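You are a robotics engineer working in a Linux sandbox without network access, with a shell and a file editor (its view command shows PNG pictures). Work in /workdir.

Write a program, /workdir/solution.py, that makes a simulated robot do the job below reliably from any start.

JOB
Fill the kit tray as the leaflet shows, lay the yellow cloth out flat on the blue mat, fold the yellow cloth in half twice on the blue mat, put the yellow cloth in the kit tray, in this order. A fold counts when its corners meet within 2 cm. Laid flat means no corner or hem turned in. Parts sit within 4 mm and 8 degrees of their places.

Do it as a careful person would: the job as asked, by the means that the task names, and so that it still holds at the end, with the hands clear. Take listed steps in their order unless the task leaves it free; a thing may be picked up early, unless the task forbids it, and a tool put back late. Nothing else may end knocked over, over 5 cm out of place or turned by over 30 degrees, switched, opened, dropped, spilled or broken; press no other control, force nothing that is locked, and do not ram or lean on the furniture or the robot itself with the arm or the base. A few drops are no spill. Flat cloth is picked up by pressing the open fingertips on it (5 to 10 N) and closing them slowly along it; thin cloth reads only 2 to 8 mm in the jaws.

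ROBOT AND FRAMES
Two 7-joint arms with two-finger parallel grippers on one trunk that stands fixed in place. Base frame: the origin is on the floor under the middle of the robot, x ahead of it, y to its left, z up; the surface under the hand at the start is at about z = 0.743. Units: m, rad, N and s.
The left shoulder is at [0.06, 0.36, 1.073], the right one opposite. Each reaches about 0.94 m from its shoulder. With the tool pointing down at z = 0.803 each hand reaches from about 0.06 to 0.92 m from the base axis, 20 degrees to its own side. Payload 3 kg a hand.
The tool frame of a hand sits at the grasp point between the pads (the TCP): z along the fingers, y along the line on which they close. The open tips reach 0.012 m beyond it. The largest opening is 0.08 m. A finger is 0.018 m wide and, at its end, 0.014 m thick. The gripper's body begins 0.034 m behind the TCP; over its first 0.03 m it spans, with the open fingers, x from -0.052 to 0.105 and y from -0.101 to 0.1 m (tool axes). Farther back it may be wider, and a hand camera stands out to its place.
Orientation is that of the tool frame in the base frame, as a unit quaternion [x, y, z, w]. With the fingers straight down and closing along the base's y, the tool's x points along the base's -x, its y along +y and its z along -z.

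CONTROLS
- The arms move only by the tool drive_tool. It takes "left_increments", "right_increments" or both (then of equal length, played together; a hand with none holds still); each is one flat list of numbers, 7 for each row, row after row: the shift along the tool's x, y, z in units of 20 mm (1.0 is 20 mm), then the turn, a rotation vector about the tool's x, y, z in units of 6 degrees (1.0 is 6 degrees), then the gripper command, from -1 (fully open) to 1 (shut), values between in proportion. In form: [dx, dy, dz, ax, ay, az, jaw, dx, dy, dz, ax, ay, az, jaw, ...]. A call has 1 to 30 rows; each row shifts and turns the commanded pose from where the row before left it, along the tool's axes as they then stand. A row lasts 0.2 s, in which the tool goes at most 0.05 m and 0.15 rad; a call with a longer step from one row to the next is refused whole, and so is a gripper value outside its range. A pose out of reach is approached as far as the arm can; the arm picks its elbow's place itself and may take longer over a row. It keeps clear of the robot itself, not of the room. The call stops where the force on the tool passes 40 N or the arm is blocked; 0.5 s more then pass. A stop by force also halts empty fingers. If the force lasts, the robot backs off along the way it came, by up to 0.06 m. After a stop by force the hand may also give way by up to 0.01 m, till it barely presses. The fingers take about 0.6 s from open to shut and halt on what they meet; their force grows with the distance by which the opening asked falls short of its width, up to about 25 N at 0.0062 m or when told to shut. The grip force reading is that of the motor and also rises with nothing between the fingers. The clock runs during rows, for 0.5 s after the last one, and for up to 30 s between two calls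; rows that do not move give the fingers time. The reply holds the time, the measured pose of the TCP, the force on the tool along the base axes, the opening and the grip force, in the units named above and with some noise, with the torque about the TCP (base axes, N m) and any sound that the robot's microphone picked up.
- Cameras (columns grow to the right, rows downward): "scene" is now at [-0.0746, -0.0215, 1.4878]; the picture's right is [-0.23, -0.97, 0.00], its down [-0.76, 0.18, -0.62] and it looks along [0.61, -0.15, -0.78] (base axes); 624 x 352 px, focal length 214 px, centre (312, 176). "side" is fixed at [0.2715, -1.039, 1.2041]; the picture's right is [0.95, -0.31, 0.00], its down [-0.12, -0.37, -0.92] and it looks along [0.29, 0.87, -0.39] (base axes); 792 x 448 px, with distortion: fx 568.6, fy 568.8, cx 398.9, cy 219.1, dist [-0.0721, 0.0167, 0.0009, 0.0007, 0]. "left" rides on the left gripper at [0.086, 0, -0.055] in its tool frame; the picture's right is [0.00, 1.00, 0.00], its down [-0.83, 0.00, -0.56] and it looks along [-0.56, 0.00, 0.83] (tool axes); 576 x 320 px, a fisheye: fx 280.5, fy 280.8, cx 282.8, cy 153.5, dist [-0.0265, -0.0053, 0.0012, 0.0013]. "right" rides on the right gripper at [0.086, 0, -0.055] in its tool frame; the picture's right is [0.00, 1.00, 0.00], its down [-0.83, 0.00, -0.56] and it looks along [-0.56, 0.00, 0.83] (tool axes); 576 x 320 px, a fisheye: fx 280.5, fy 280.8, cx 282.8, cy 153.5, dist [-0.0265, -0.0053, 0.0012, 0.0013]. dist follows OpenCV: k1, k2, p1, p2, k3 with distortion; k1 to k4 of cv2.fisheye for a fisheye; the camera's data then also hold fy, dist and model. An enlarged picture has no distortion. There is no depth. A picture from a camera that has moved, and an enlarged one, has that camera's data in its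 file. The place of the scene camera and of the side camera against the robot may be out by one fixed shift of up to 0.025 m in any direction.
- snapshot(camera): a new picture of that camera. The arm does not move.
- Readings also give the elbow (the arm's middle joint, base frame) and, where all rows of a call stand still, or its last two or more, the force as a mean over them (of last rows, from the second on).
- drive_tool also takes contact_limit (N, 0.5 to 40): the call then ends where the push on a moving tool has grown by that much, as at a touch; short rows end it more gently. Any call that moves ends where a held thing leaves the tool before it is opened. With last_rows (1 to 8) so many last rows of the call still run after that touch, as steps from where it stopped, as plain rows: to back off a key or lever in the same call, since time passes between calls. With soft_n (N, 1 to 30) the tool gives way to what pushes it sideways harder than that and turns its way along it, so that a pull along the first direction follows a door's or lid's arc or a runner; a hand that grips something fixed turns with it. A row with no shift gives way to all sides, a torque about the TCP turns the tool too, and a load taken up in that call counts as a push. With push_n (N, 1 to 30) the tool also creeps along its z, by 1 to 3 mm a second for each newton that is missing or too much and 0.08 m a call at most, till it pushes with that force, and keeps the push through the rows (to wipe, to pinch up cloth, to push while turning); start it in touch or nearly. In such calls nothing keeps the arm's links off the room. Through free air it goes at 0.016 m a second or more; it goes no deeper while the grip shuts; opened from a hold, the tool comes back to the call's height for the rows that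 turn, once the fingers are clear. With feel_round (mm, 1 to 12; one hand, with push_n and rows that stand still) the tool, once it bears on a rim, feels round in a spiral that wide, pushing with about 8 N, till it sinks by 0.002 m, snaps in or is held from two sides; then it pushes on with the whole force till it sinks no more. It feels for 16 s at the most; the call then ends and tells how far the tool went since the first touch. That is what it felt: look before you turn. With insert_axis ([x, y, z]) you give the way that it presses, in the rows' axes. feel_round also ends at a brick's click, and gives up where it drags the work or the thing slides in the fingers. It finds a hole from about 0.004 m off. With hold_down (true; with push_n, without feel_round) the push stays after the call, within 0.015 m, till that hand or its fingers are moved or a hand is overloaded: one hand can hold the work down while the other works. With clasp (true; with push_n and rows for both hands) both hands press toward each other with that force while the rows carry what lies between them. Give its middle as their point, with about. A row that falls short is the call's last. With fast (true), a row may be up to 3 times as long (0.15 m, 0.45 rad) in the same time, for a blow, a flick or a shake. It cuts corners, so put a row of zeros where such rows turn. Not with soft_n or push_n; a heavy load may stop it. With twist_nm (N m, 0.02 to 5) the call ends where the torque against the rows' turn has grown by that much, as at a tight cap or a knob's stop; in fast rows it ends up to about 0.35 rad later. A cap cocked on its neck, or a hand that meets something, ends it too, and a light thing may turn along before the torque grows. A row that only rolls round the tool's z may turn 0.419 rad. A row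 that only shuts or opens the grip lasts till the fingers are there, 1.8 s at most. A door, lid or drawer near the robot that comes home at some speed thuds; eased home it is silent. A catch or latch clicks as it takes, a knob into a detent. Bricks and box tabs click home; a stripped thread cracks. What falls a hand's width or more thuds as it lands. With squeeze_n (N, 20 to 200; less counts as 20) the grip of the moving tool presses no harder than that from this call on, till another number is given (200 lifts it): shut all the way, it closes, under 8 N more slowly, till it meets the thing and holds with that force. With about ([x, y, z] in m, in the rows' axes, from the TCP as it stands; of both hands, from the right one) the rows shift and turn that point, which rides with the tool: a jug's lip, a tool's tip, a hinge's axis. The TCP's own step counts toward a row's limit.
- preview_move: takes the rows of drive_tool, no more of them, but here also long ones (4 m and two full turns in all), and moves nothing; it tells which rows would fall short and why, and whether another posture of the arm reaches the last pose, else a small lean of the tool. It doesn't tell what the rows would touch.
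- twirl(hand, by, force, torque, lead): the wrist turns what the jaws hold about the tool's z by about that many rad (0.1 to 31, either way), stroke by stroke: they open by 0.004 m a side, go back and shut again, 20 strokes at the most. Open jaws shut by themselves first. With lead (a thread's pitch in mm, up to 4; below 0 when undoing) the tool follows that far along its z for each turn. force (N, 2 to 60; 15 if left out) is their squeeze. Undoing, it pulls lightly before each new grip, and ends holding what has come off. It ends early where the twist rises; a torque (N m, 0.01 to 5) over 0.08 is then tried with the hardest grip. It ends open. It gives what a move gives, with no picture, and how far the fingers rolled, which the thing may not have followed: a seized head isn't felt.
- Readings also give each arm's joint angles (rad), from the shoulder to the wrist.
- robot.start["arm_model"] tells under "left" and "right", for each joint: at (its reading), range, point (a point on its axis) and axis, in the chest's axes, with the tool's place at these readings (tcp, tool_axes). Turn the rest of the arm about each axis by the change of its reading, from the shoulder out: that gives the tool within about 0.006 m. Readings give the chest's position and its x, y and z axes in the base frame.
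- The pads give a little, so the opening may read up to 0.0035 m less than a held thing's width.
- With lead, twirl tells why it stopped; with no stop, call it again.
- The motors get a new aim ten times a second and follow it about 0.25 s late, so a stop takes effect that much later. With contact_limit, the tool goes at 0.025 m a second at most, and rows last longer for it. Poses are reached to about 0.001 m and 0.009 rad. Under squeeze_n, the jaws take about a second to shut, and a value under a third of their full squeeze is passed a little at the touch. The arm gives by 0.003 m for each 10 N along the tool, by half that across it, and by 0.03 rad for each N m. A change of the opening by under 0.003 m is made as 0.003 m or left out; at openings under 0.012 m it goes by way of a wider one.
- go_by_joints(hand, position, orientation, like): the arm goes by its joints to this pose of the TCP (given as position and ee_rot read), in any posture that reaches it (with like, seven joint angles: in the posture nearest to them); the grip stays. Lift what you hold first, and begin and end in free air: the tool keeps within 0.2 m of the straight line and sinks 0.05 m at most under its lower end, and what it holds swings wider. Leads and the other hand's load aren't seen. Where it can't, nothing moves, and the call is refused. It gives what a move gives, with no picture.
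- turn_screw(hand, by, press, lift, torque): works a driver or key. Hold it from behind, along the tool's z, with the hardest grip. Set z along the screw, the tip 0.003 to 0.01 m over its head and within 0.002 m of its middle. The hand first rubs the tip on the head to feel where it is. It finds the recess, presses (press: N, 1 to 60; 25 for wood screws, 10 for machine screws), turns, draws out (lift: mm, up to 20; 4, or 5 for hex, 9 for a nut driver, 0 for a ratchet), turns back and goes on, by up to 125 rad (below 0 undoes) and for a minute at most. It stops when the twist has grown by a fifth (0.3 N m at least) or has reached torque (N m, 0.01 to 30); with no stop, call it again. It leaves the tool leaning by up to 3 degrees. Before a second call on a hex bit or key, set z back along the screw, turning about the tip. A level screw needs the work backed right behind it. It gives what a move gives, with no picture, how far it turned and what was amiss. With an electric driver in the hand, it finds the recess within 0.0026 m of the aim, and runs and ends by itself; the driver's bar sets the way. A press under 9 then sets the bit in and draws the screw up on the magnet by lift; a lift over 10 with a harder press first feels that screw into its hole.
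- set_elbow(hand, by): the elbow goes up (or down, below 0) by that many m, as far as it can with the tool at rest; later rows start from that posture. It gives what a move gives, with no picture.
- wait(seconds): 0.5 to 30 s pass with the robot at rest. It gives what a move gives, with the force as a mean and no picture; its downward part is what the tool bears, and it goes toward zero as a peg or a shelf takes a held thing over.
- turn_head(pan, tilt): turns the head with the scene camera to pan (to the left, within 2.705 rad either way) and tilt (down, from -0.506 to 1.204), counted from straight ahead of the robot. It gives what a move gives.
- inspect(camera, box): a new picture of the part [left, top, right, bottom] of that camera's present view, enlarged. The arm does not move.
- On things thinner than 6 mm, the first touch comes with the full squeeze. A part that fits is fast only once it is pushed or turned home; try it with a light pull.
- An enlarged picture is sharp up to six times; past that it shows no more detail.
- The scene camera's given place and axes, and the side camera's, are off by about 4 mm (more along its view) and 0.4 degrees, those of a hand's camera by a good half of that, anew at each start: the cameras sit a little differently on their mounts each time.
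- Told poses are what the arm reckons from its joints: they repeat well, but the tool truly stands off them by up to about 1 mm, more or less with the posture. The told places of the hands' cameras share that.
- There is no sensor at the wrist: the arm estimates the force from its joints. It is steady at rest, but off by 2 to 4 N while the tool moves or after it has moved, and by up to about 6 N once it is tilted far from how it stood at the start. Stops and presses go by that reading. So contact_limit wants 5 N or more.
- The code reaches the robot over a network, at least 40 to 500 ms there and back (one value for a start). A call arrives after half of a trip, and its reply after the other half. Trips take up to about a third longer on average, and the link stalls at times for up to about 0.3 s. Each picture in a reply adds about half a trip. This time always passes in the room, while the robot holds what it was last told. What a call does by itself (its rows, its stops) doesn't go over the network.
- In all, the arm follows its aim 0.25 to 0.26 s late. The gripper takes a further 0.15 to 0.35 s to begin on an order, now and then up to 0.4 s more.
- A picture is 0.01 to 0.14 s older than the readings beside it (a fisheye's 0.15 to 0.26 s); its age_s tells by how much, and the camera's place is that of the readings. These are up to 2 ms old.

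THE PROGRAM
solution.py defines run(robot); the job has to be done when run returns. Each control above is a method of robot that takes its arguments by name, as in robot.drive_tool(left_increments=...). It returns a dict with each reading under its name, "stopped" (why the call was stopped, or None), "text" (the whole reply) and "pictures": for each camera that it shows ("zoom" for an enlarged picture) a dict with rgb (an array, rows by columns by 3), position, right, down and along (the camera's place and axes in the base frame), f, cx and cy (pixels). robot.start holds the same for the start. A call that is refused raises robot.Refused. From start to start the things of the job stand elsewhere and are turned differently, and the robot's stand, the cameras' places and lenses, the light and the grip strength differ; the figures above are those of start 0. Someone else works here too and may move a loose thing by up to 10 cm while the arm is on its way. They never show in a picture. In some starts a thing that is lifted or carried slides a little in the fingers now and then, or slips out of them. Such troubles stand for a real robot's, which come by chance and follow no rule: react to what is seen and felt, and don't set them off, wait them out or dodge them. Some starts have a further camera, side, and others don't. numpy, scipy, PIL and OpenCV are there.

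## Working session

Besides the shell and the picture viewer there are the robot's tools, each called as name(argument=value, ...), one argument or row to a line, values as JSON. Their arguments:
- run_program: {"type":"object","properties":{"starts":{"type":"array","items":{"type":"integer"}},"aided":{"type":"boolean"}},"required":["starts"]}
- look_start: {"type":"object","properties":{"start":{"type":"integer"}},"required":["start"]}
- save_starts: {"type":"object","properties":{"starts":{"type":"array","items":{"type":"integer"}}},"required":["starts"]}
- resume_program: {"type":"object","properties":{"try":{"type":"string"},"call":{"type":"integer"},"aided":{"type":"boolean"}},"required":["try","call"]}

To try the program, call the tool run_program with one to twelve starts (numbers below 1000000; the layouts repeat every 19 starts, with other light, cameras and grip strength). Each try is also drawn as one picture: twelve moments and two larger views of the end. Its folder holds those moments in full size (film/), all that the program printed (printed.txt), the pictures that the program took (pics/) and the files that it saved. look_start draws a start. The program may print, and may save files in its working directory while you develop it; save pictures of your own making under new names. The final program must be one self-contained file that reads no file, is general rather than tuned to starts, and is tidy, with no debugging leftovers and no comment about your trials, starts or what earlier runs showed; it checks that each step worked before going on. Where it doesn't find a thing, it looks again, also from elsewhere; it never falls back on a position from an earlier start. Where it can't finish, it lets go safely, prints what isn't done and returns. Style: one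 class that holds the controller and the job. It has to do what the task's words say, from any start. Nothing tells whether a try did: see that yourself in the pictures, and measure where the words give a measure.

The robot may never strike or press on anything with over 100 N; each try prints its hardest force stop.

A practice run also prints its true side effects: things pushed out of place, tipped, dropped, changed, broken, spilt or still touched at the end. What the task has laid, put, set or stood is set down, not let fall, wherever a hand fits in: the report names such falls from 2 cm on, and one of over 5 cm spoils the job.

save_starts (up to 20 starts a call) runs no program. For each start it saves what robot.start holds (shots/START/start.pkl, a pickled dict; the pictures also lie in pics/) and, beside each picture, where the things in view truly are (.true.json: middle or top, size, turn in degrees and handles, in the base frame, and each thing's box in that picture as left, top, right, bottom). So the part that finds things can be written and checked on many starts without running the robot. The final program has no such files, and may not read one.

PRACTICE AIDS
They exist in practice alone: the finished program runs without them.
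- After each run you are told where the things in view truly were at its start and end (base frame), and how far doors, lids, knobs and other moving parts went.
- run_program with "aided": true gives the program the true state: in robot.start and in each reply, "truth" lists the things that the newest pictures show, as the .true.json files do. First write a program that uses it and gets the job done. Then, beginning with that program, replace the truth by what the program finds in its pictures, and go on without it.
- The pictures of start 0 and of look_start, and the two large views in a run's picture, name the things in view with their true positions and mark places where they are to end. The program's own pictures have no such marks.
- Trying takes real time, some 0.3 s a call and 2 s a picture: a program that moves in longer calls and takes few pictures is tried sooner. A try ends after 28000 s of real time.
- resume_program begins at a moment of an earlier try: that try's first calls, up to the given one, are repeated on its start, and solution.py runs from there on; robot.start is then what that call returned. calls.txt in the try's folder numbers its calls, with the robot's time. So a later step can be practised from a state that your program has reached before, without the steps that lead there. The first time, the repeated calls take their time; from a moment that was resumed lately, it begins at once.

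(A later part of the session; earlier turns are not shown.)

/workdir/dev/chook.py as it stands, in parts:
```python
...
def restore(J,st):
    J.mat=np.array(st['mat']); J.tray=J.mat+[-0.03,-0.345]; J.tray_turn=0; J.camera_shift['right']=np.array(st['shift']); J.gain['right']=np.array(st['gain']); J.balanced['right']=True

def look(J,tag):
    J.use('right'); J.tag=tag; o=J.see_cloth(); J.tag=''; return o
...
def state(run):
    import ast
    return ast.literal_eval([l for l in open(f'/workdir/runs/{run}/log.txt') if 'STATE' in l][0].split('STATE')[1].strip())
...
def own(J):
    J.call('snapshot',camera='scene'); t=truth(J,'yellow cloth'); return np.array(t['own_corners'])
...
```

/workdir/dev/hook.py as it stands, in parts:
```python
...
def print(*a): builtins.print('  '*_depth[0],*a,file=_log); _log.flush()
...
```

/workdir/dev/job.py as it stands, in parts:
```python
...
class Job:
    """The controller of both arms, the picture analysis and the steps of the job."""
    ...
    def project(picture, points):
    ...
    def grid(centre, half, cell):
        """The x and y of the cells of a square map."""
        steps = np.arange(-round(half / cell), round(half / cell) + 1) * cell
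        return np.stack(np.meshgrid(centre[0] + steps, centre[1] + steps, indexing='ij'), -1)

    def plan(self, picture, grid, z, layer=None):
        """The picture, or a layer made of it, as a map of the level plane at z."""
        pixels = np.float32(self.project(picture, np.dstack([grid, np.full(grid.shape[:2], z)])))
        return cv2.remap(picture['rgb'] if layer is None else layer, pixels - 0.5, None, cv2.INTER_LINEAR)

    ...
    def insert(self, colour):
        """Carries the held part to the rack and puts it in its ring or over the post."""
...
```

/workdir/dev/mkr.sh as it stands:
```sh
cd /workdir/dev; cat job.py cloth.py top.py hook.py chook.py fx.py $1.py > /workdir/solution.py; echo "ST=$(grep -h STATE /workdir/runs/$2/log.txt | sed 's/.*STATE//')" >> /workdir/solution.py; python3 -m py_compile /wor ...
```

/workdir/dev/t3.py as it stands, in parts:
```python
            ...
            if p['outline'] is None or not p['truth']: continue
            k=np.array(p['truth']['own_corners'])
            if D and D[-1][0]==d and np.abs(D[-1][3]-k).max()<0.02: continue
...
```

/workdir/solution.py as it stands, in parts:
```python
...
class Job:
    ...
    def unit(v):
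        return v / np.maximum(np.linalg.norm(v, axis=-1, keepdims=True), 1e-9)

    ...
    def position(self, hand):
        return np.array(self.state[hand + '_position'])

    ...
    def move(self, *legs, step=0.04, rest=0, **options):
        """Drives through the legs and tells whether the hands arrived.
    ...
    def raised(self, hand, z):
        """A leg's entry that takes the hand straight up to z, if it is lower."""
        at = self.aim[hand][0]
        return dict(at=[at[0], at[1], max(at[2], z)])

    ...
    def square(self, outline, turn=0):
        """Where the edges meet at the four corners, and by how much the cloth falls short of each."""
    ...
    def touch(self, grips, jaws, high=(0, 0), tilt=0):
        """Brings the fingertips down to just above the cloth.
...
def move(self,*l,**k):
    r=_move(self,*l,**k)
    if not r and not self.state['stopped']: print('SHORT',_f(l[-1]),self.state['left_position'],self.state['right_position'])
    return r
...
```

```bash
cd /workdir; cat dev/sheet.py; cat dev/unf.py; cat dev/row.py
```

```text
import sys,glob,cv2,numpy as np,re
run=sys.argv[1]; w=int(sys.argv[2]); sel=sys.argv[3] if len(sys.argv)>3 else ':'; per=int(sys.argv[4]) if len(sys.argv)>4 else 1
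only=sys.argv[5].split(',') if len(sys.argv)>5 else None
rows=[]
for d in sorted(glob.glob(f'/workdir/runs/{run}_start*'),key=lambda d:int(d.split('start')[-1])):
    if only and d.split('start')[-1] not in only: continue
    fs=sorted(glob.glob(d+'/v*.png'))
    fs=eval(f'fs[{sel}]') if ':' in sel else [fs[int(i)] for i in sel.split(',') if -len(fs)<=int(i)<len(fs)]
    ims=[cv2.resize(cv2.imread(f),(w,w),interpolation=cv2.INTER_AREA) for f in fs] or [np.zeros((w,w,3),np.uint8)]
    cv2.putText(ims[0],d.split('start')[-1],(3,w-6),0,0.6,(255,0,255),2); rows.append(np.hstack(ims))
W=max(r.shape[1] for r in rows); rows=[np.pad(r,((0,2),(0,W-r.shape[1]+4),(0,0))) for r in rows]
rows+=[np.zeros_like(rows[0])]*(-len(rows)%per)
cv2.imwrite('/workdir/dev/m.png',np.vstack([np.hstack(rows[i:i+per]) for i in range(0,len(rows),per)]))
import sys,glob,cv2,numpy as np,re
run=sys.argv[1]; w=int(sys.argv[2]); per=int(sys.argv[3]); groups=[]
for d in sorted(glob.glob(f'/workdir/runs/{run}_start*'),key=lambda d:int(d.split('start')[-1])):
    v=None; cur=None; inun=False
    for l in open(d+'/log.txt'):
        m=re.search(r'VIEW (\d+)',l)
        if m: v=int(m.group(1))
        if 'unfold arr' in l: inun=True; cur=None
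        if inun and 'apart' in l and cur is None: cur=[v]; groups.append((d,cur))
        if inun and ' unfold ->' in l:
            inun=False
            if cur: cur+=[v,v+1]
rows=[]
for d,g in groups:
    ims=[cv2.resize(cv2.imread(f),(w,w),interpolation=cv2.INTER_AREA) for v in g for f in glob.glob(f'{d}/v{v:02d}.png')]
    ims+=[np.zeros((w,w,3),np.uint8)]*(3-len(ims)); cv2.putText(ims[0],d.split('start')[-1],(3,w-6),0,0.6,(255,0,255),2); rows.append(np.pad(np.hstack(ims),((0,3),(0,8),(0,0))))
sel=eval(f'rows[{sys.argv[4]}]') if len(sys.argv)>4 else rows; print(len(rows)); rows=sel
rows+=[np.zeros_like(rows[0])]*(-len(rows)%per)
cv2.imwrite('/workdir/dev/m.png',np.vstack([np.hstack(rows[i:i+per]) for i in range(0,len(rows),per)]))
import sys,glob,cv2,numpy as np
w=int(sys.argv[1]); rows=[]
for run in sys.argv[2:]:
    run,_,sel=run.partition('/')
    for d in sorted(glob.glob(f'/workdir/runs/{run}_start*')):
        fs=sorted(glob.glob(d+'/v*.png'))+sorted(glob.glob(d+'/s[0-9]*.png'))
        if sel: fs=eval(f'fs[{sel}]')
        ims=[cv2.resize(cv2.imread(f),(w,w),interpolation=cv2.INTER_AREA) for f in fs]
        cv2.putText(ims[0],d.split('/')[-1].replace('_start','/'),(3,w-6),0,0.6,(255,0,255),2); rows.append(np.hstack(ims))
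        print(d.split('/')[-1]); print(''.join(l.strip()[:200]+'\n' for l in open(d+'/log.txt') if any(s in l for s in('RES','folded','missing','Error','SHORT','pinch ->','left the','passed its','line '))),end='')
W=max(r.shape[1] for r in rows); cv2.imwrite('/workdir/dev/m.png',np.vstack([np.pad(r,((0,2),(0,W-r.shape[1]),(0,0))) for r in rows]))
```

```bash
cd /workdir; python3 dev/sheet.py 048 110 0:17 1
```

```text
(no output)
```

View /workdir/dev/m.png

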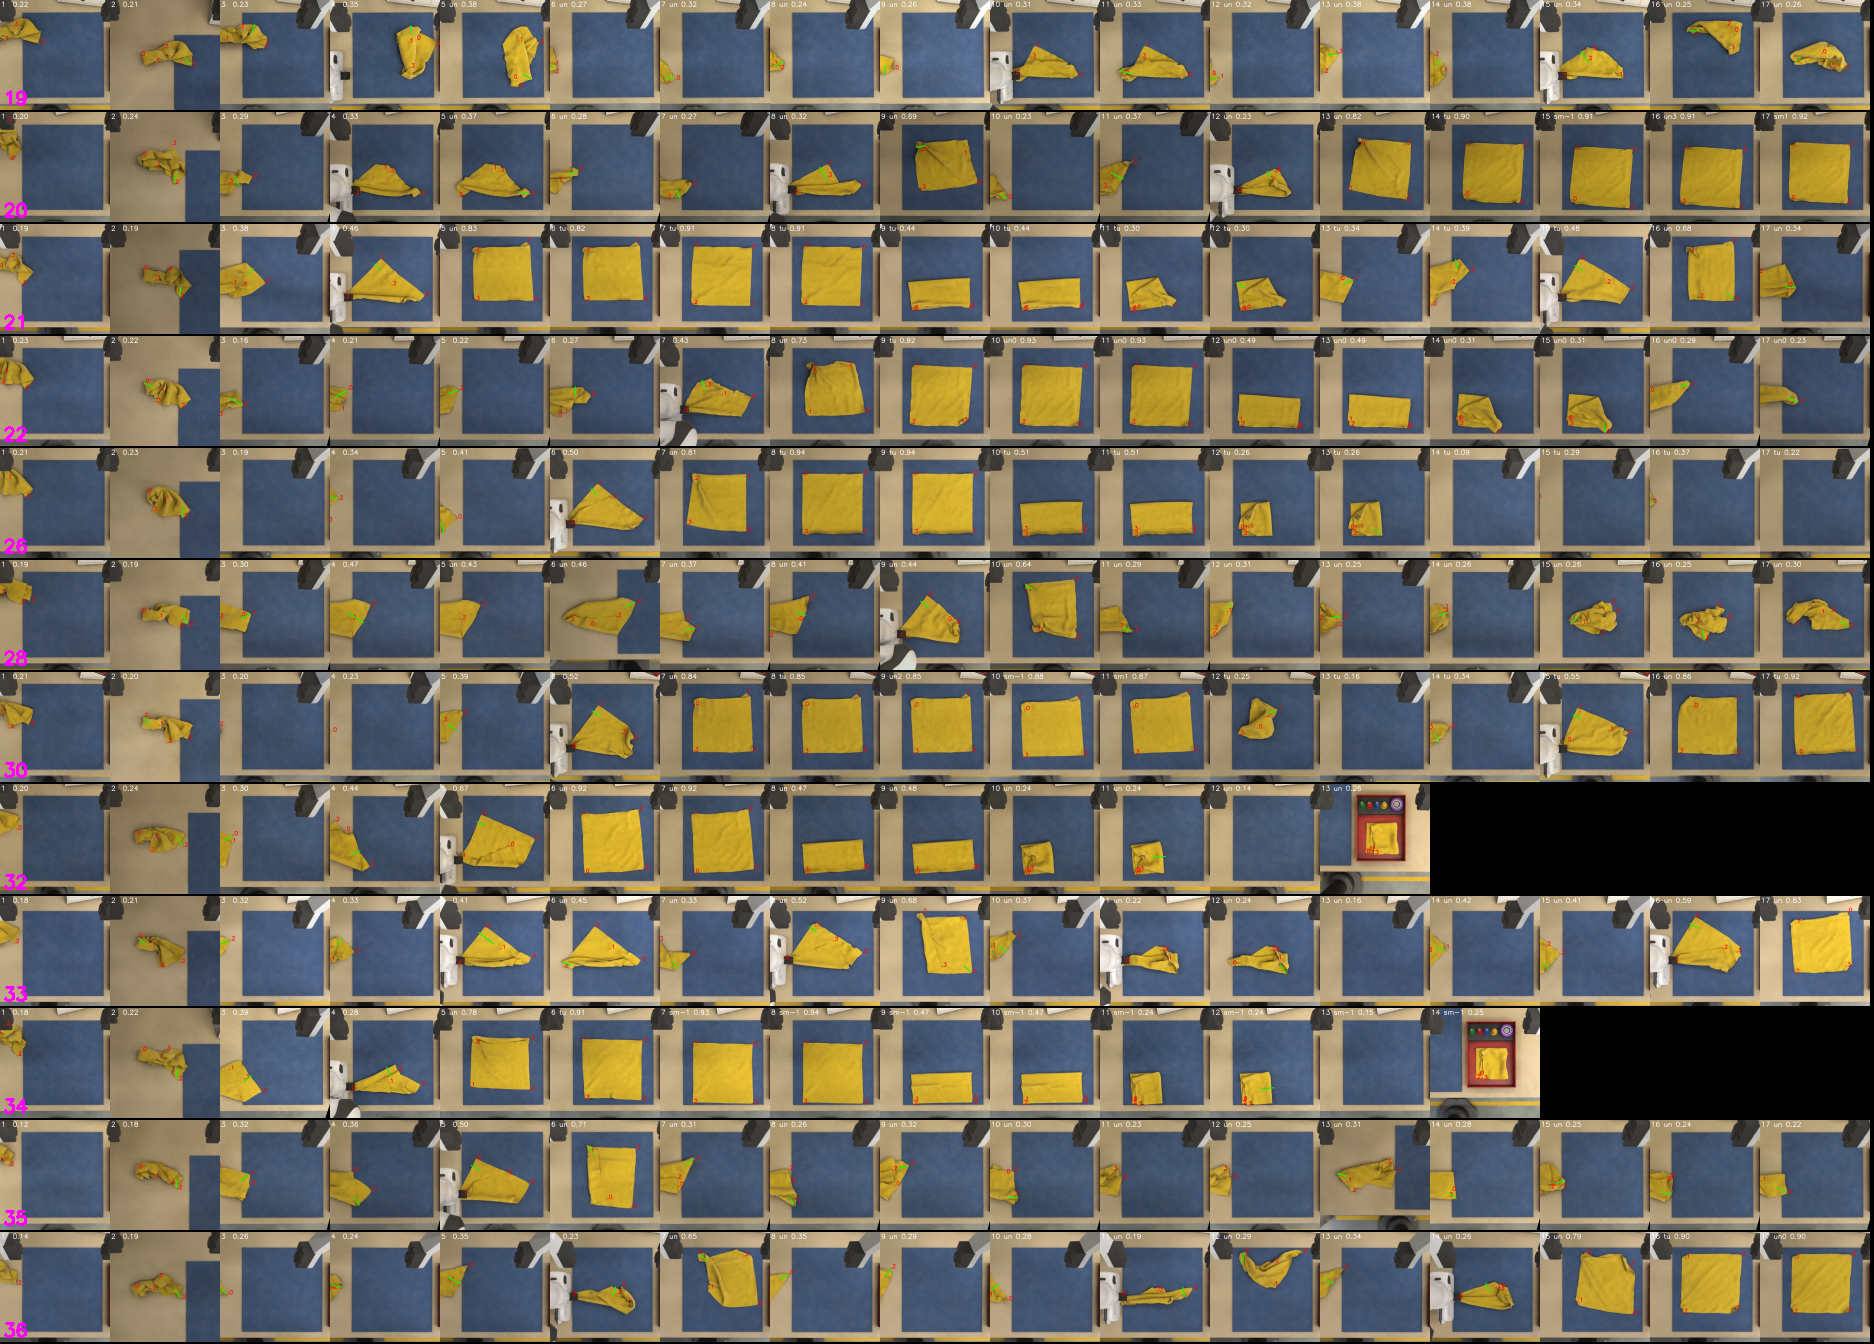

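```bash
cd /workdir; ls runs | sed 's/_start.*//' | uniq -c | tail -22 | tr '\n' ' '; echo; for r in 033 034 035 036 037 038 039 040 041; do echo "== $r"; for d in runs/${r}_start*; do echo "$d: $(grep -hE 'RES (f1|f2|flat|DONE)|^ *RES' $d/log.txt | tr -s ' ' | cut -c1-70 | tr '\n' ';' | cut -c1-420)"; done; done
```

```text
      1 027       1 028       1 029       1 030       1 031       8 032       1 033       1 034       1 035       1 036       1 037      12 038       1 039       1 040       1 041       1 042       1 043       1 044       1 045       6 046       6 047      12 048 
== 033
runs/033_start9:  RES f1 [6, 16] c 13 {'name': 'yellow cloth', 'centre': [0.559, 0.039,; RES f2 [13, 25, 59, 69, 81, 92] {'name': 'yellow cloth', 'centre': [0;
== 034
runs/034_start9:  RES f2 [4, 7, 9, 11, 14, 16] [[0.476, 0.014, 0.744], [0.477, 0.028, 0;
== 035
runs/035_start9:  RES tray [3, 6, 7, 8, 10, 12] {'name': 'yellow cloth', 'centre': [0.4;
== 036
runs/036_start9: 
== 037
runs/037_start9: 
== 038
runs/038_start0:  RES par 22; J.pack_cloth(); print('RES DONE',gaps(J)[-1]); J.flat=False; _lf(); t=truth(J,'yellow cloth'); print('RES flat',t['l;
runs/038_start1:  RES par 22; J.pack_cloth(); print('RES DONE',gaps(J)[-1]); J.flat=False; _lf(); t=truth(J,'yellow cloth'); print('RES flat',t['l;
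runs/038_start11:  RES par 32; RES flat 0.94 [289, 291, 274, 287, 409, 398] t 703 c 274; RES f1 True [9, 11] c 287; RES f2 True 50 c 301; J.pack_cloth(); print('RES DONE',gaps(J)[-1]); J.flat=False; _lf(); t=truth(J,'yellow cloth'); print('RES flat',t['l;
runs/038_start13:  RES par 22; RES flat 0.96 [293, 286, 281, 277, 408, 396] t 404 c 128; RES f1 False [22, 32] c 141; RES flat 0.97 [288, 276, 286, 286, 405, 399] t 840 c 276; RES f1 True [8, 12] c 289; RES f2 False 39 c 303; J.pack_cloth(); print('RES DONE',gaps(J)[-1]); J.flat=False; _lf(); t=truth(J,'yellow cloth'); print('RES flat',t['l;
runs/038_start14:  RES par 32; J.pack_cloth(); print('RES DONE',gaps(J)[-1]); J.flat=False; _lf(); t=truth(J,'yellow cloth'); print('RES flat',t['l;
runs/038_start15:  RES par 22; RES flat 0.97 [296, 277, 287, 291, 411, 402] t 221 c 75; RES f1 True [7, 17] c 88; RES f2 False 50 c 102; RES flat 0.96 [283, 288, 275, 296, 417, 390] t 636 c 222; RES f1 True [9, 24] c 235; RES f2 True 34 c 249; J.pack_cloth(); print('RES DONE',gaps(J)[-1]); J.flat=False; _lf(); t=truth(J,'yellow cloth'); print('RES flat',t['l;
runs/038_start16:  RES par 22; RES flat 0.94 [277, 290, 272, 270, 401, 383] t 614 c 195; RES f1 True [9, 23] c 209; RES f2 True 67 c 223; J.pack_cloth(); print('RES DONE',gaps(J)[-1]); J.flat=False; _lf(); t=truth(J,'yellow cloth'); print('RES flat',t['l;
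runs/038_start2:  RES par 22; RES flat 0.95 [289, 281, 284, 288, 409, 399] t 398 c 133; RES f1 True [15, 31] c 146; RES f2 True 49 c 160; J.pack_cloth(); print('RES DONE',gaps(J)[-1]); J.flat=False; _lf(); t=truth(J,'yellow cloth'); print('RES flat',t['l;
runs/038_start3:  RES par 22; RES flat 0.96 [284, 282, 290, 287, 412, 397] t 394 c 128; RES f1 True [7, 20] c 141; RES f2 False 47 c 155; RES flat 0.93 [281, 283, 280, 292, 421, 381] t 712 c 238; RES f1 False [33, 40] c 251; J.pack_cloth(); print('RES DONE',gaps(J)[-1]); J.flat=False; _lf(); t=truth(J,'yellow cloth'); print('RES flat',t['l;
runs/038_start6:  RES par 32; J.pack_cloth(); print('RES DONE',gaps(J)[-1]); J.flat=False; _lf(); t=truth(J,'yellow cloth'); print('RES flat',t['l;
runs/038_start7:  RES par 22; J.pack_cloth(); print('RES DONE',gaps(J)[-1]); J.flat=False; _lf(); t=truth(J,'yellow cloth'); print('RES flat',t['l;
runs/038_start9:  RES par 32; RES flat 0.96 [291, 279, 285, 282, 404, 400] t 445 c 134; RES f1 True [5, 8] c 147; RES f2 True 28 c 161; J.pack_cloth(); print('RES DONE',gaps(J)[-1]); J.flat=False; _lf(); t=truth(J,'yellow cloth'); print('RES flat',t['l;
== 039
runs/039_start9:  RES seen -1 -4 z1 | -1 2 z12 | 1 -17 z0 | -3 -6 z0; RES pinched -11 -24 z39 | -39 -2 z12 | -21 -25 z0 | 0 6 z26; RES down -11 -23 z17 | -37 -5 z0 | -17 -23 z-1 | 0 6 z5; RES free 26 -25 z6 | -41 -7 z3 | -17 -23 z0 | 14 6 z14; RES GAP 52 0 z6 | 17 12 z14;
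== 040
runs/040_start9:  RES seen -1 -4 z1 | -2 2 z12 | 1 -17 z0 | -2 -6 z0; RES pinched -2 -18 z14 | -5 3 z12 | -1 -19 z0 | -1 6 z0; RES down 0 -18 z14 | 1 0 z0 | 6 -22 z0 | 0 8 z1; RES free 11 -18 z5 | 1 0 z3 | 5 -21 z0 | 4 7 z18; RES GAP -10 -9 z5 | -20 17 z18; RES c 10;
== 041
runs/041_start9:  RES t6 w0.0013 -5 31 z0 | 10 20 z38; RES t0 still w0.0 -25 -24 z3 | -35 -14 z5;
```

```bash
cd /workdir; sed -n '/folding and stowing/,$p' dev/cloth_old2.py; grep -n "TRAIL\|SWING" dev/cloth_old2.py dev/cloth_old.py | head
```

```text
    # ------------------------------------------------------------------ folding and stowing

    def is_folded(self, outline, folds):
        """Whether the outline is that of the cloth after so many folds with corners that meet."""
        if folds == 0:
            return self.is_flat(outline)
        width, length = sorted(cv2.minAreaRect(np.float32(outline))[1])
        full = self.share(outline) * SIDE ** 2 / (width * length)
        print('folded', folds, round(width, 4), round(length, 4), round(full, 3), np.round(self.square(outline, -45)[1] * 1000))
        return 0.135 < width < 0.162 and full > 0.88 and (0.275 < length < 0.312 if folds == 1 else length < 0.165)

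    def fold(self, number):
        """Lifts the cloth by the two ends of the fold's line and lays both halves down together."""
        turn, direction, jaws, lean = FOLDS[number - 1]
        for _ in range(3):
            outline = self.find_cloth()
            if self.is_folded(outline, number):
                return True
            if not self.is_folded(outline, number - 1):
                return False
            points = self.square(outline, turn)[0]
            right, left = (points[0] + points[1]) / 2, (points[2] + points[3]) / 2
            along = self.unit(left - right)
            line = np.abs((outline - right) @ self.heading(self.angle(along) + 90)) < 0.012
            ends = (outline[line] - right) @ along
            right, left = right + (ends.min() + 0.018) * along, right + (ends.max() - 0.018) * along
            if self.pinch(self.across(right, left), jaws, lean):
                end = np.array([min(self.mat[0], 0.645), self.mat[1]]) + 0.055 * self.heading(direction - 90)
                if self.move({hand: self.raised(hand, TOUCH + 0.165) for hand in HANDS}, step=0.025):
                    self.lay(end, self.apart(), 0.165, direction)
            self.put_down()
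        return False

    def stow(self):
        """Lifts the folded cloth by its last fold and draws it over the tray's left rim into the free part."""
        self.find_tray()
        along, left = self.heading(self.tray_turn), self.heading(self.tray_turn + 90)
        place = self.tray + CLOTH_PLACE * along
        for _ in range(3):
            outline = self.find_cloth()
            if not self.is_folded(outline, 2):
                return False
            if np.abs((outline - place) @ np.stack([along, left], 1)).max() < 0.11:
                return True
            ends = self.square(outline, -45)[0][[1, 2]]
            outward = self.angle(ends[1] - ends[0]) - 90
            spot = ends.mean(axis=0) - 0.018 * self.heading(outward)
            if not self.clear('right', spot):
                return False
            legs = [{'right': dict(at=[*place + y * left, z], yaw=self.tray_turn)} for y, z in OVER_RIM]
            if self.pinch({'right': (spot, outward + 90)}, 0.065):
                self.move({'right': self.raised('right', OVER_RIM[0][1])}, legs[0], step=0.02, rest=2)
            if self.holds_cloth('right'):
                self.move(*legs[1:], step=0.02)
            self.release('right', jaws=0.03)
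        return False

    def pack_cloth(self):
        for _ in range(6):
            self.lay_flat()
            if self.fold(1) and self.fold(2) and self.stow():
                return
        raise LookupError('the cloth did not stay folded')
dev/cloth_old2.py:174:        x = np.clip(self.mat[0] - 0.05, 0.44, self.farthest('left', y, TOUCH + TRAIL[0][1]))
dev/cloth_old2.py:176:        return self.swing([{'left': dict(at=[x, y + along, TOUCH + rise], yaw=-90)} for along, rise in TRAIL])
dev/cloth_old2.py:182:                           for back, rise in SWING])
dev/cloth_old2.py:189:        start, apart = end - [way * SWING[0][0] * length, 0], min(self.apart(), widest)
dev/cloth_old.py:156:        legs = [self.pair(end - back * size * forward, apart, TOUCH + rise * size, direction) for back, rise in SWING]
dev/cloth_old.py:168:        start, slack = end - [way * SWING[0][0] * 0.29, 0], np.clip(self.apart(), 0.21, widest - 0.03)
```

```bash
cd /workdir; cat > dev/zoomv.py <<'EOF'
import sys,pickle,cv2,numpy as np
sys.path.insert(0,'/workdir/dev'); from job import Job
# usage: zoomv.py cell_mm half per_row run_start:view ...
cell=float(sys.argv[1])/1000; half=float(sys.argv[2]); per=int(sys.argv[3]); ims=[]
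J=Job.__new__(Job)
for a in sys.argv[4:]:
    r,v=a.split(':'); d=pickle.load(open(f'/workdir/runs/{r}/o{int(v):02d}.pkl','rb')); o=d['outline']; c=(o.max(0)+o.min(0))/2
    pic=dict(d['pic']); pic['rgb']=np.float32(pic['rgb']); g=J.grid(c,half,cell); im=np.ascontiguousarray(np.uint8(np.clip(J.plan(pic,g,0.747),0,255))[::-1,::-1,::-1])
    for i,k in enumerate(d['truth']['own_corners']):
        u=J.project(pic,k); D=np.linalg.norm(J.project(pic,np.dstack([g,np.full(g.shape[:2],0.747)]))-u,axis=-1)[::-1,::-1]; y,x=np.unravel_index(D.argmin(),D.shape)
        cv2.circle(im,(int(x),int(y)),3,(0,0,255),1); cv2.putText(im,f'{i}:{int((k[2]-.744)*1000)}',(int(x)+5,int(y)),0,0.45,(0,0,255),1)
    cv2.putText(im,a,(3,16),0,0.55,(255,255,255),1); ims.append(im)
ims+=[np.zeros_like(ims[0])]*(-len(ims)%per)
cv2.imwrite('/workdir/dev/m.png',np.vstack([np.hstack(ims[i:i+per]) for i in range(0,len(ims),per)]))
print(d['pic']['rgb'].shape,d['pic']['f'])
EOF
python3 dev/zoomv.py 0.55 0.17 3 048_start32:7 048_start32:9 048_start32:11 048_start34:8 048_start34:10 048_start34:12
```

```text
(576, 576, 3) 343.9
```

View /workdir/dev/m.png

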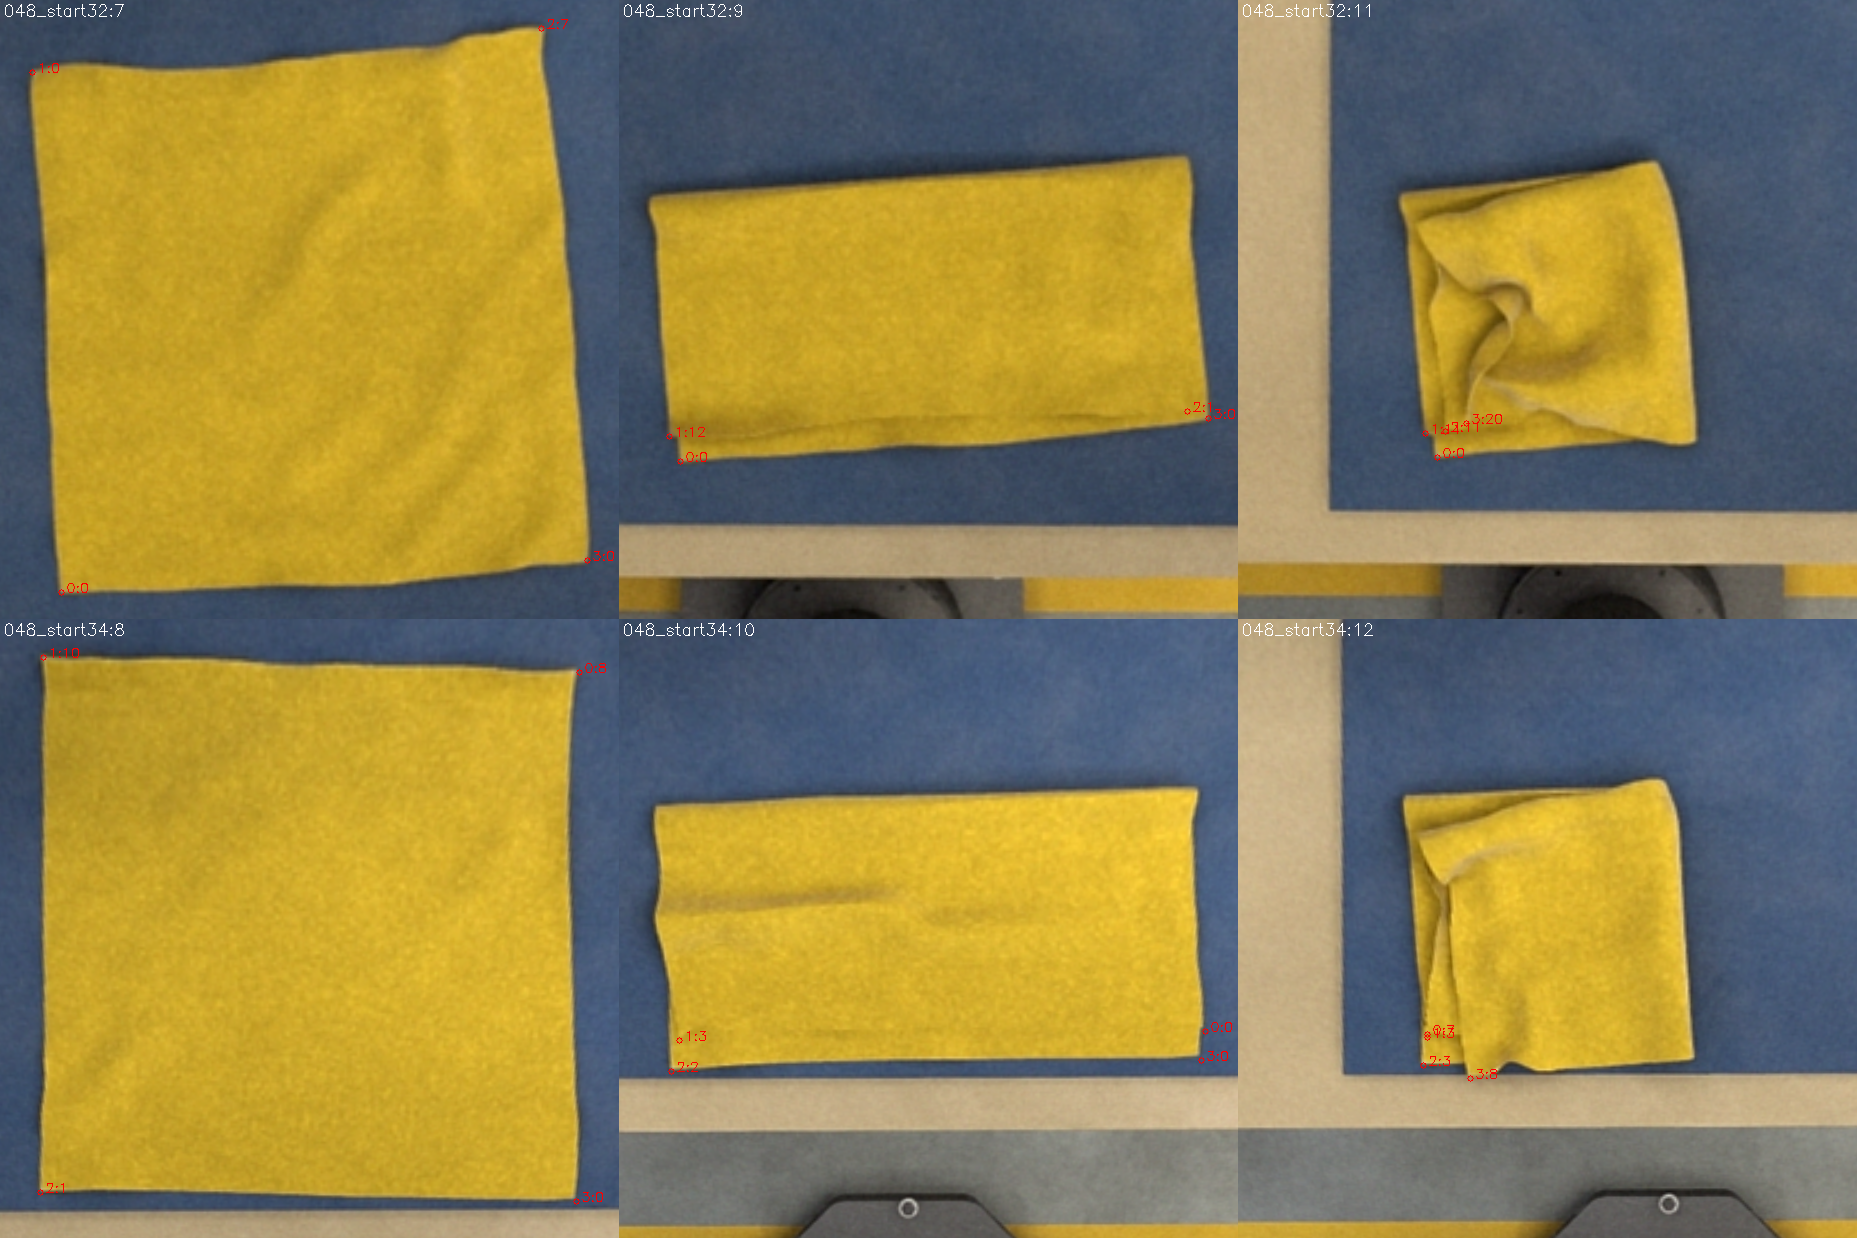

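```bash
cd /workdir; cat >> dev/chook.py <<'EOF'
def show(J,tag,k0=None):
    k=own(J); print('RES',tag,' | '.join('%d %d z%d'%(*(1000*(k[i,:2]-(0 if k0 is None else k0[i,:2]))),1000*(k[i,2]-.744)) for i in range(4))); return k
EOF
cat > dev/d3.py <<'EOF'
def drag(J,h,p,d,F,yaw=0):
    J.touch({h:(p,yaw)},0.0); z=J.aim[h][0][2]
    J.move({h:{},'rows':6},{h:dict(at=[*p+d,z])},step=0.003,push_n=F); print('RES z',J.position(h)[2],J.state[h+'_contact_force'])
    J.move({h:J.raised(h,0.80)},step=0.02)
def dev(J):
    restore(J,ST); o=look(J,'0'); k=show(J,'start'); P=J.square(o)[0]; print('RES',P)
    back=J.unit(P[0]+P[3]-P[1]-P[2]); al=J.unit(P[3]-P[0])
    for F,d in ((2,0.012),(5,-0.012),(10,0.012),(5,-0.012)):
        drag(J,'right',P[0]-0.035*back+0.025*al,d*back,F); k=show(J,f'F{F} d{d}',k)
    o=look(J,'1')
    for F,d in ((3,0.012),(6,-0.012)):
        drag(J,'right',P[0]-0.035*back+0.025*al,d*al,F); k=show(J,f'side F{F} d{d}',k)
    o=look(J,'2')
EOF
sh dev/mkr.sh d3 032_start9; tail -1 solution.py
```

```text
ST= {'mat': [0.5611000061035156, 0.03470000624656677], 'shift': [0.0003563459215811005, -0.002166269558310452, 0.0002403583590485159], 'gain': [0.9615384615384616, 1.003409090909091, 0.9902912621359224]}
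```

resume_program(
  try="045_start9",
  call=114,
  aided=true,
)

```text
start 9: the program ran to its end; ended at 436 s after 31 calls; force stops 0; side effects: none; picture: runs/049_start9/film.png
truly, at the start (base frame, m): green service fuse middle [0.479, 0.261, 0.765], turned -166.0 degrees; red service fuse middle [0.541, 0.485, 0.765], turned -65.0 degrees; blue service fuse middle [0.476, 0.374, 0.765], turned -56.0 degrees; yellow service fuse middle [0.426, 0.331, 0.765], turned 90.0 degrees; purple tape roll middle [0.379, 0.45, 0.749], turned 112.0 degrees; yellow cloth middle [0.679, 0.313, 0.76], its own corners [[0.693, 0.427, 0.741], [0.664, 0.343, 0.741], [0.627, 0.194, 0.744], [0.613, 0.242, 0.741]], 22% lying open; blue mat top [0.56, 0.03, 0.743], turned -90.0 degrees; kit tray top [0.49, -0.315, 0.744], turned -90.0 degrees; kit tray middle [0.53, -0.315, 0.76], turned -90.0 degrees
truly, at the end (base frame, m): green service fuse middle [0.562, 0.675, 0.765], turned 117.0 degrees; red service fuse middle [0.506, 0.673, 0.765], turned -168.0 degrees; blue service fuse middle [0.444, 0.674, 0.765], turned -147.0 degrees; yellow service fuse middle [0.384, 0.675, 0.765], turned 6.0 degrees; purple tape roll middle [0.392, 0.401, 0.749], turned 100.0 degrees; yellow cloth middle [0.482, 0.053, 0.746], its own corners [[0.411, -0.094, 0.744], [0.404, -0.083, 0.746], [0.414, 0.172, 0.755], [0.416, 0.202, 0.744]], 48% lying open; blue mat top [0.56, 0.03, 0.743], turned -90.0 degrees; kit tray top [0.49, -0.315, 0.744], turned -90.0 degrees
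```

```bash
cd /workdir; grep -E "RES|Error|VIEW" runs/049_start9/log.txt
```

```text
 VIEW 1 0 c=2 area 0.457 (0.48, [15, 31, 249, 293, 262, 280], 0.759) j3 0.766 0.565
 RES start 409 -88 z0 | 402 -75 z2 | 414 174 z11 | 417 205 z0
 RES [[ 0.40344578 -0.08232281]
 RES z 0.7572 [1.0, -1.1, 0.0]
 RES F2 d0.012 -10 2 z0 | -11 2 z2 | 1 2 z11 | 1 0 z0
 RES z 0.7569 [-1.7, -0.7, 4.4]
 RES F5 d-0.012 11 -3 z0 | 12 -4 z2 | 0 -1 z11 | 0 0 z0
 RES z 0.757 [2.9, -0.2, 7.6]
 RES F10 d0.012 -10 2 z0 | -10 2 z2 | 0 1 z11 | 0 0 z0
 RES z 0.757 [-1.8, -1.4, 4.3]
 RES F5 d-0.012 11 -2 z0 | 11 -3 z2 | 0 -1 z11 | 0 0 z0
 VIEW 2 1 c=21 area 0.458 (0.49, [13, 30, 253, 294, 264, 283], 0.76) j3 0.764 0.555
 RES z 0.7572 [-0.7, -2.4, 3.9]
 RES side F3 d0.012 1 4 z0 | 0 5 z2 | 0 0 z11 | -1 0 z0
 RES z 0.7572 [-0.9, 0.6, 4.8]
 RES side F6 d-0.012 -1 -9 z0 | 0 -10 z2 | -1 -3 z11 | -1 -2 z0
 VIEW 3 2 c=31 area 0.460 (0.48, [13, 30, 255, 296, 266, 285], 0.759) j3 0.763 0.562
```

```bash
cd /workdir; for d in runs/048_start*; do grep -A12 -E "RES F[12] before" $d/log.txt | grep -E "RES|pinch" | sed 's/^ *//' | grep -v "^RES f" | tr '\n' ';' | sed 's/RES F/\nF/g; s/RES *//g; s/pinch -> True//g'; done; echo; grep -B3 -A3 "passed its" runs/048_start33/log.txt | cut -c1-260 | head -40
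```

```text
F1 before -42 17 z16 | -34 -24 z0 | 39 22 z0 | 32 -16 z12; [0.0084, 0.0023];bitten -1 19 z17 | -9 -17 z13 | 34 25 z0 | 28 -15 z13;down 1 20 z19 | -2 -20 z13 | 37 24 z0 | 43 -9 z10;free 48 20 z0 | 58 -9 z13 | 35 25 z0 | 63 -16 z8;
F2 before -34 63 z0 | -28 76 z0 | 31 64 z8 | 24 60 z13; [0.0019];bitten -7 51 z6 | -14 53 z12 | 39 64 z8 | 32 60 z13;down -151 70 z0 | 7 61 z14 | 39 65 z8 | 33 62 z14;free -164 65 z0 | 14 58 z11 | 41 66 z8 | 35 61 z15;
F1 before -37 20 z0 | -30 -12 z0 | 31 14 z14 | 31 -8 z16; [0.0025, 0.0022];bitten -1 19 z0 | -8 -20 z13 | 28 11 z14 | 28 -11 z16;down 0 21 z1 | 1 -23 z14 | 38 14 z3 | 40 -11 z6;free 33 15 z13 | 17 -22 z6 | 42 13 z1 | 40 -11 z10;
F2 before -27 65 z1 | -30 56 z13 | 33 38 z6 | 23 61 z10; [0.0022];bitten -10 36 z28 | 0 26 z39 | 34 38 z7 | 24 61 z11;down -154 93 z1 | 15 8 z24 | 39 38 z7 | 29 59 z11;free -153 93 z1 | 35 32 z3 | 39 38 z6 | 29 60 z10;
F1 before -36 22 z9 | -29 -21 z10 | 34 20 z13 | 34 -16 z15; [0.0019, 0.0019];bitten -2 20 z10 | -1 -8 z21 | 29 21 z13 | 28 -16 z15;down 2 20 z12 | 1 -9 z22 | 29 20 z13 | 43 -16 z14;free 16 18 z1 | 21 -19 z1 | 37 20 z10 | 46 -16 z12;
F2 before -33 44 z1 | -34 65 z10 | 33 38 z1 | 31 64 z12; [0.0022];bitten -11 19 z24 | -2 49 z30 | 33 36 z1 | 32 62 z13;down 15 26 z29 | 0 24 z0 | 35 35 z2 | 34 61 z12;free 51 29 z8 | 3 27 z2 | 36 35 z1 | 35 61 z11;
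F1 before -39 15 z0 | -46 -20 z0 | 36 23 z0 | 36 -20 z7; [0.0022, 0.0019];bitten -1 8 z16 | -4 -21 z9 | 15 34 z0 | 31 -9 z7;down 0 9 z19 | -2 -25 z11 | 13 37 z2 | 34 -5 z7;free 27 11 z10 | 23 -23 z17 | 14 36 z2 | 34 -5 z7;
F2 before -39 49 z2 | -14 61 z10 | 20 60 z7 | 37 48 z17; [0.0019];bitten -16 34 z0 | -8 57 z13 | 22 61 z6 | 38 48 z17;down -18 29 z28 | 5 38 z3 | 30 56 z5 | 45 49 z18;free 4 38 z31 | 7 39 z5 | 32 56 z5 | 47 51 z18;
F1 before -38 13 z0 | -32 -14 z14 | 39 21 z9 | 30 -18 z19; [0.0024, 0.0024];bitten -3 13 z1 | -2 -14 z15 | 36 20 z9 | 25 -20 z17;down 1 13 z2 | 1 -16 z16 | 41 18 z9 | 48 -18 z16;free 27 16 z13 | 49 -9 z5 | 42 19 z5 | 53 -19 z8;
F2 before -28 70 z5 | -27 55 z13 | 24 60 z5 | 34 63 z8; [0.002];bitten -7 45 z22 | 4 30 z29 | 24 60 z5 | 34 63 z9;down -161 85 z0 | 4 37 z3 | 25 61 z2 | 34 64 z5;free -161 86 z0 | 15 49 z7 | 25 61 z2 | 35 64 z5;
F1 before -36 21 z7 | -32 -19 z0 | 36 25 z0 | 35 -25 z0; [0.0022, 0.0019];bitten -1 17 z23 | -1 -19 z3 | 29 29 z0 | 34 -22 z0;down 1 15 z24 | 0 -22 z3 | 33 31 z0 | 40 -21 z0;free 29 19 z1 | 23 -23 z12 | 34 30 z0 | 39 -22 z0;
F2 before -38 64 z0 | -26 59 z1 | 32 66 z0 | 34 50 z12; [0.0022];bitten -26 32 z6 | -6 17 z41 | 32 66 z0 | 34 50 z12;down 1 39 z28 | 15 46 z28 | 33 72 z0 | 34 55 z13;free 13 50 z20 | 26 55 z11 | 35 71 z0 | 37 55 z11;
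F1 before -30 24 z8 | -33 -18 z10 | 39 23 z0 | 37 -24 z1; [0.0036, 0.0024];bitten -7 24 z14 | -1 -6 z20 | 35 21 z0 | 31 -24 z1;down 6 25 z16 | 0 -9 z21 | 35 21 z0 | 38 -24 z3;free 18 23 z0 | 26 -18 z3 | 34 21 z0 | 43 -23 z2;
F2 before -41 50 z0 | -39 66 z0 | 36 68 z2 | 30 51 z3; [0.0032];bitten -22 38 z20 | -26 46 z0 | 37 69 z1 | 33 51 z2;down -21 39 z27 | -29 45 z29 | 41 67 z1 | 37 50 z2;free 37 50 z7 | 14 74 z8 | 41 67 z3 | 38 52 z3;
   VIEW 17 un c=289 area 0.835 (0.88, [260, 254, 246, 269, 396, 328], 0.765) j3 -0.103 0.548
   missing [21.  5. 12.  2.] sides [285. 289. 253. 282.] [280. 280. 241. 253.]
   turn_over arr(542, 2) t=718 c=289
     ~ 291 {'push_n': 9} stopped in row 8 (right hand): the force on the tool passed its limit at 40 l[0.378, -0.0058, 0.7561] F[-0.9, -1.4, 0.9] w0.0259 r[0.3901, -0.2136, 0.756] F[0.0, 1.5, 1.5] w0.0248
     pinch -> True [0.0259, 0.0248]
     ~ 293 {'contact_limit': 5}  l[0.5634, -0.007, 1.0467] F[-1.5, -3.0, -1.5] w0.0 r[0.5637, -0.2292, 1.0461] F[-1.2, -0.5, 0.4] w0.0
     apart 0.20815201176063614 0.22315201176063615 False
--
   VIEW 18 tu c=297 area 0.844 (0.89, [262, 255, 250, 268, 399, 330], 0.765) j3 -0.068 0.475
   missing [15.  4. 12.  2.] sides [282. 291. 257. 280.] [258. 283. 245. 278.]
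   turn_over arr(547, 2) t=739 c=297
     ~ 299 {'push_n': 9} stopped in row 8 (right hand): the force on the tool passed its limit at 40 l[0.3798, -0.0045, 0.7564] F[-1.0, -1.0, -0.4] w0.0263 r[0.3993, -0.2392, 0.7562] F[0.8, 0.0, 2.5] w0.0245
     pinch -> True [0.0263, 0.0245]
     ~ 301 {'contact_limit': 5}  l[0.564, 0.0073, 1.0455] F[-1.4, -1.8, 0.1] w0.0 r[0.5632, -0.2433, 1.0451] F[-1.0, 0.9, 0.4] w0.0
     apart 0.2355087684142567 0.25060159616411065 False
--
   VIEW 19 tu c=304 area 0.850 (0.89, [260, 264, 255, 279, 399, 346], 0.763) j3 -0.066 0.326
   missing [17.  6. 13.  1.] sides [287. 291. 258. 286.] [283. 282. 245. 260.]
   turn_over arr(550, 2) t=758 c=304
     ~ 306 {'push_n': 9} stopped in row 8 (right hand): the force on the tool passed its limit at 40 l[0.3755, -0.0045, 0.7563] F[-1.8, -2.0, 1.4] w0.0256 r[0.3848, -0.2166, 0.7566] F[-0.7, 1.9, 0.8] w0.0421
     pinch -> True [0.0256, 0.0421]
     ~ 308 {'contact_limit': 5}  l[0.5632, -0.0037, 1.0466] F[-1.5, -2.6, -1.1] w0.0 r[0.564, -0.2323, 1.0458] F[-0.9, -0.1, 0.5] w0.0
     apart 0.21230400373049962 0.22730400373049964 False
--
   VIEW 22 un2 c=326 area 0.863 (0.91, [258, 267, 259, 274, 399, 348], 0.759) j3 0.005 0.396
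   missing [16.  4. 22.  1.] sides [281. 295. 271. 286.] [282. 286. 244. 262.]
   turn_over arr(553, 2) t=818 c=326
     ~ 328 {'push_n': 9} stopped in row 8 (right hand): the force on the tool passed its limit at 40 l[0.3793, 0.0024, 0.7563] F[0.6, -2.2, 0.5] w0.0241 r[0.3872, -0.2123, 0.7559] F[-0.7, 0.2, 4.3] w0.0248
     pinch -> True [0.0241, 0.0248]
     ~ 330 {'contact_limit': 5}  l[0.5622, -0.0035, 1.0464] F[-1.3, -0.7, -0.5] w0.0 r[0.563, -0.233, 1.0458] F[-0.6, 0.7, 0.2] w0.0
     apart 0.21484566553691511 0.2298456655369151 False
--
   VIEW 25 un2 c=348 area 0.868 (0.91, [256, 267, 260, 276, 399, 348], 0.758) j3 0.037 0.435
   missing [10.  5. 21.  2.] sides [283. 293. 269. 281.] [268. 284. 244. 278.]
   turn_over arr(554, 2) t=878 c=348
     ~ 350 {'push_n': 9} stopped in row 7 (right hand): the force on the tool passed its limit at 40 l[0.3726, 0.0022, 0.7564] F[-0.4, -2.2, -0.8] w0.0353 r[0.3821, -0.2345, 0.756] F[-0.7, 0.6, 2.6] w0.0446
     pinch -> True [0.0353, 0.0446]
     ~ 352 {'contact_limit': 5}  l[0.5629, 0.0073, 1.0466] F[0.4, -1.7, -0.1] w0.0 r[0.5627, -0.2427, 1.0462] F[-0.4, 1.3, 0.4] w0.0
     apart 0.23689090316008338 0.25 False
--
```

```bash
cd /workdir; grep -n -m3 -B12 -A6 "blocked" runs/048_start36/log.txt | cut -c1-240 | head -70
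```

```text
163-   missing [ 7.  2. 12.  7.] sides [286. 291. 283. 280.] [278. 287. 270. 267.]
164-   unroll arr(560, 2) 2 t=677 c=299
165-     park right t=677 c=299
166-     ~ 303 {'push_n': 6}  l[0.6259, 0.0158, 0.7572] F[-0.7, 2.1, 6.2] w0.0
167-   park left t=693 c=304
168-   VIEW 18 un2 c=307 area 0.905 (0.95, [274, 267, 270, 278, 401, 368], 0.762) j3 0.099 1.6
169-   missing [ 7.  3. 16.  8.] sides [287. 291. 287. 281.] [277. 285. 268. 269.]
170-   turn_over arr(560, 2) t=701 c=307
171-     ~ 309 {'push_n': 9}  l[0.3868, -0.0002, 0.7565] F[-2.3, 0.4, 7.8] w0.0022 r[0.3831, -0.2224, 0.7566] F[-2.5, 3.0, 9.7] w0.0044
172-     pinch -> True [0.0022, 0.0044]
173-     ~ 311 {'contact_limit': 5} stopped in row 4 (left hand): the force on the tool changed by as much as w l[0.5632, -0.0078, 1.0474] F[-0.2, -2.7, -0.9] w0.0022 r[0.5639, -0.2385, 1.0463] F[1.0, 3.3, -1.1] w0.0019
174-     apart 0.222230825944557 0.23070368440924388 True
175:     ~ 313 {'fast': True} stopped in row 6 (right hand): the arm was blocked; the commanded pose is n l[0.538, -0.0138, 0.8222] F[-0.2, 1.6, -0.7] w0.0022 r[0.5374, -0.2329, 0.8216] F[-0.4, -0.4, 1.7] w0.0019
176-     ~ 316 {'push_n': 5}  l[0.5796, -0.0149, 0.7564] F[0.0, 1.4, 5.4] w0.0363 r[0.5775, -0.2326, 0.7566] F[-1.8, -0.9, 5.9] w0.0363
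177-    turn_over -> True
178-   park left t=729 c=318
179-   park right t=732 c=319
180-   VIEW 19 tu c=322 area 0.867 (0.93, [276, 282, 263, 264, 403, 364], 0.76) j3 0.117 1.574
181-   missing [ 5.  6. -5. 15.] sides [267. 286. 271. 289.] [257. 282. 260. 286.]
--
188-   turn_over arr(551, 2) t=759 c=330
189-     SHORT {left:{at:(0.3208,-0.00516,0.7593),yaw:-91.13,pitch:0,roll:1.199,jaws:0.052},right:{at:(0.316,-0.2506,0.7593),yaw:88.87,pitch:0,roll:-1.199,jaws:0.052},step:0.004} [0.3225, 0.0737, 0.8854] [0.3178, -0.3259, 0.8925]
190-     pinch -> False [0.0522, 0.0511]
191-    turn_over -> False
192-   park left t=763 c=331
193-   park right t=766 c=332
194-   VIEW 21 tu c=335 area 0.866 (0.92, [275, 282, 264, 264, 403, 364], 0.76) j3 0.162 1.175
195-   missing [ 5.  6. -5. 14.] sides [267. 285. 270. 289.] [257. 281. 258. 287.]
196-   unroll arr(551, 2) 3 t=772 c=335
197-     park right t=772 c=335
198-     ~ 339 {'push_n': 6}  l[0.3197, 0.0039, 0.7562] F[-0.9, 2.3, 7.2] w0.0
199-   park left t=789 c=340
200:     ~ 341 {} stopped in row 9 (left hand): the arm was blocked; the commanded pose is no l[0.3895, 0.1927, 1.0041] F[0.0, -0.2, -0.7] w0.0
201-   VIEW 22 un3 c=343 area 0.866 (0.92, [276, 282, 263, 264, 403, 364], 0.76) j3 -1.136 1.182
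202-   missing [ 4.  6. -5. 13.] sides [267. 285. 270. 287.] [257. 282. 260. 286.]
203-   turn_over arr(551, 2) t=798 c=343
204:     ~ 344 {} stopped in row 3 (left hand): the arm was blocked (forearm on something out l[0.387, 0.1912, 1.0019] F[0.3, 0.6, -1.7] w0.0081 r[0.4832, -0.105, 1.1656] F[0.5, 0.9, -0.7] w0.0751
205-     pinch -> False [0.0081, 0.0751]
206-    turn_over -> False
207-   park left t=800 c=344
208-     ~ 345 {} stopped in row 3 (left hand): the arm was blocked (forearm on something out l[0.3928, 0.2066, 1.0099] F[0.5, 0.2, -0.2] w0.0518
209-   VIEW 23 tu c=347 area 0.865 (0.92, [276, 282, 263, 264, 403, 364], 0.76) j3 -1.091 1.183
210-   missing [ 4.  6. -5. 14.] sides [268. 285. 270. 288.] [257. 280. 260. 286.]
```

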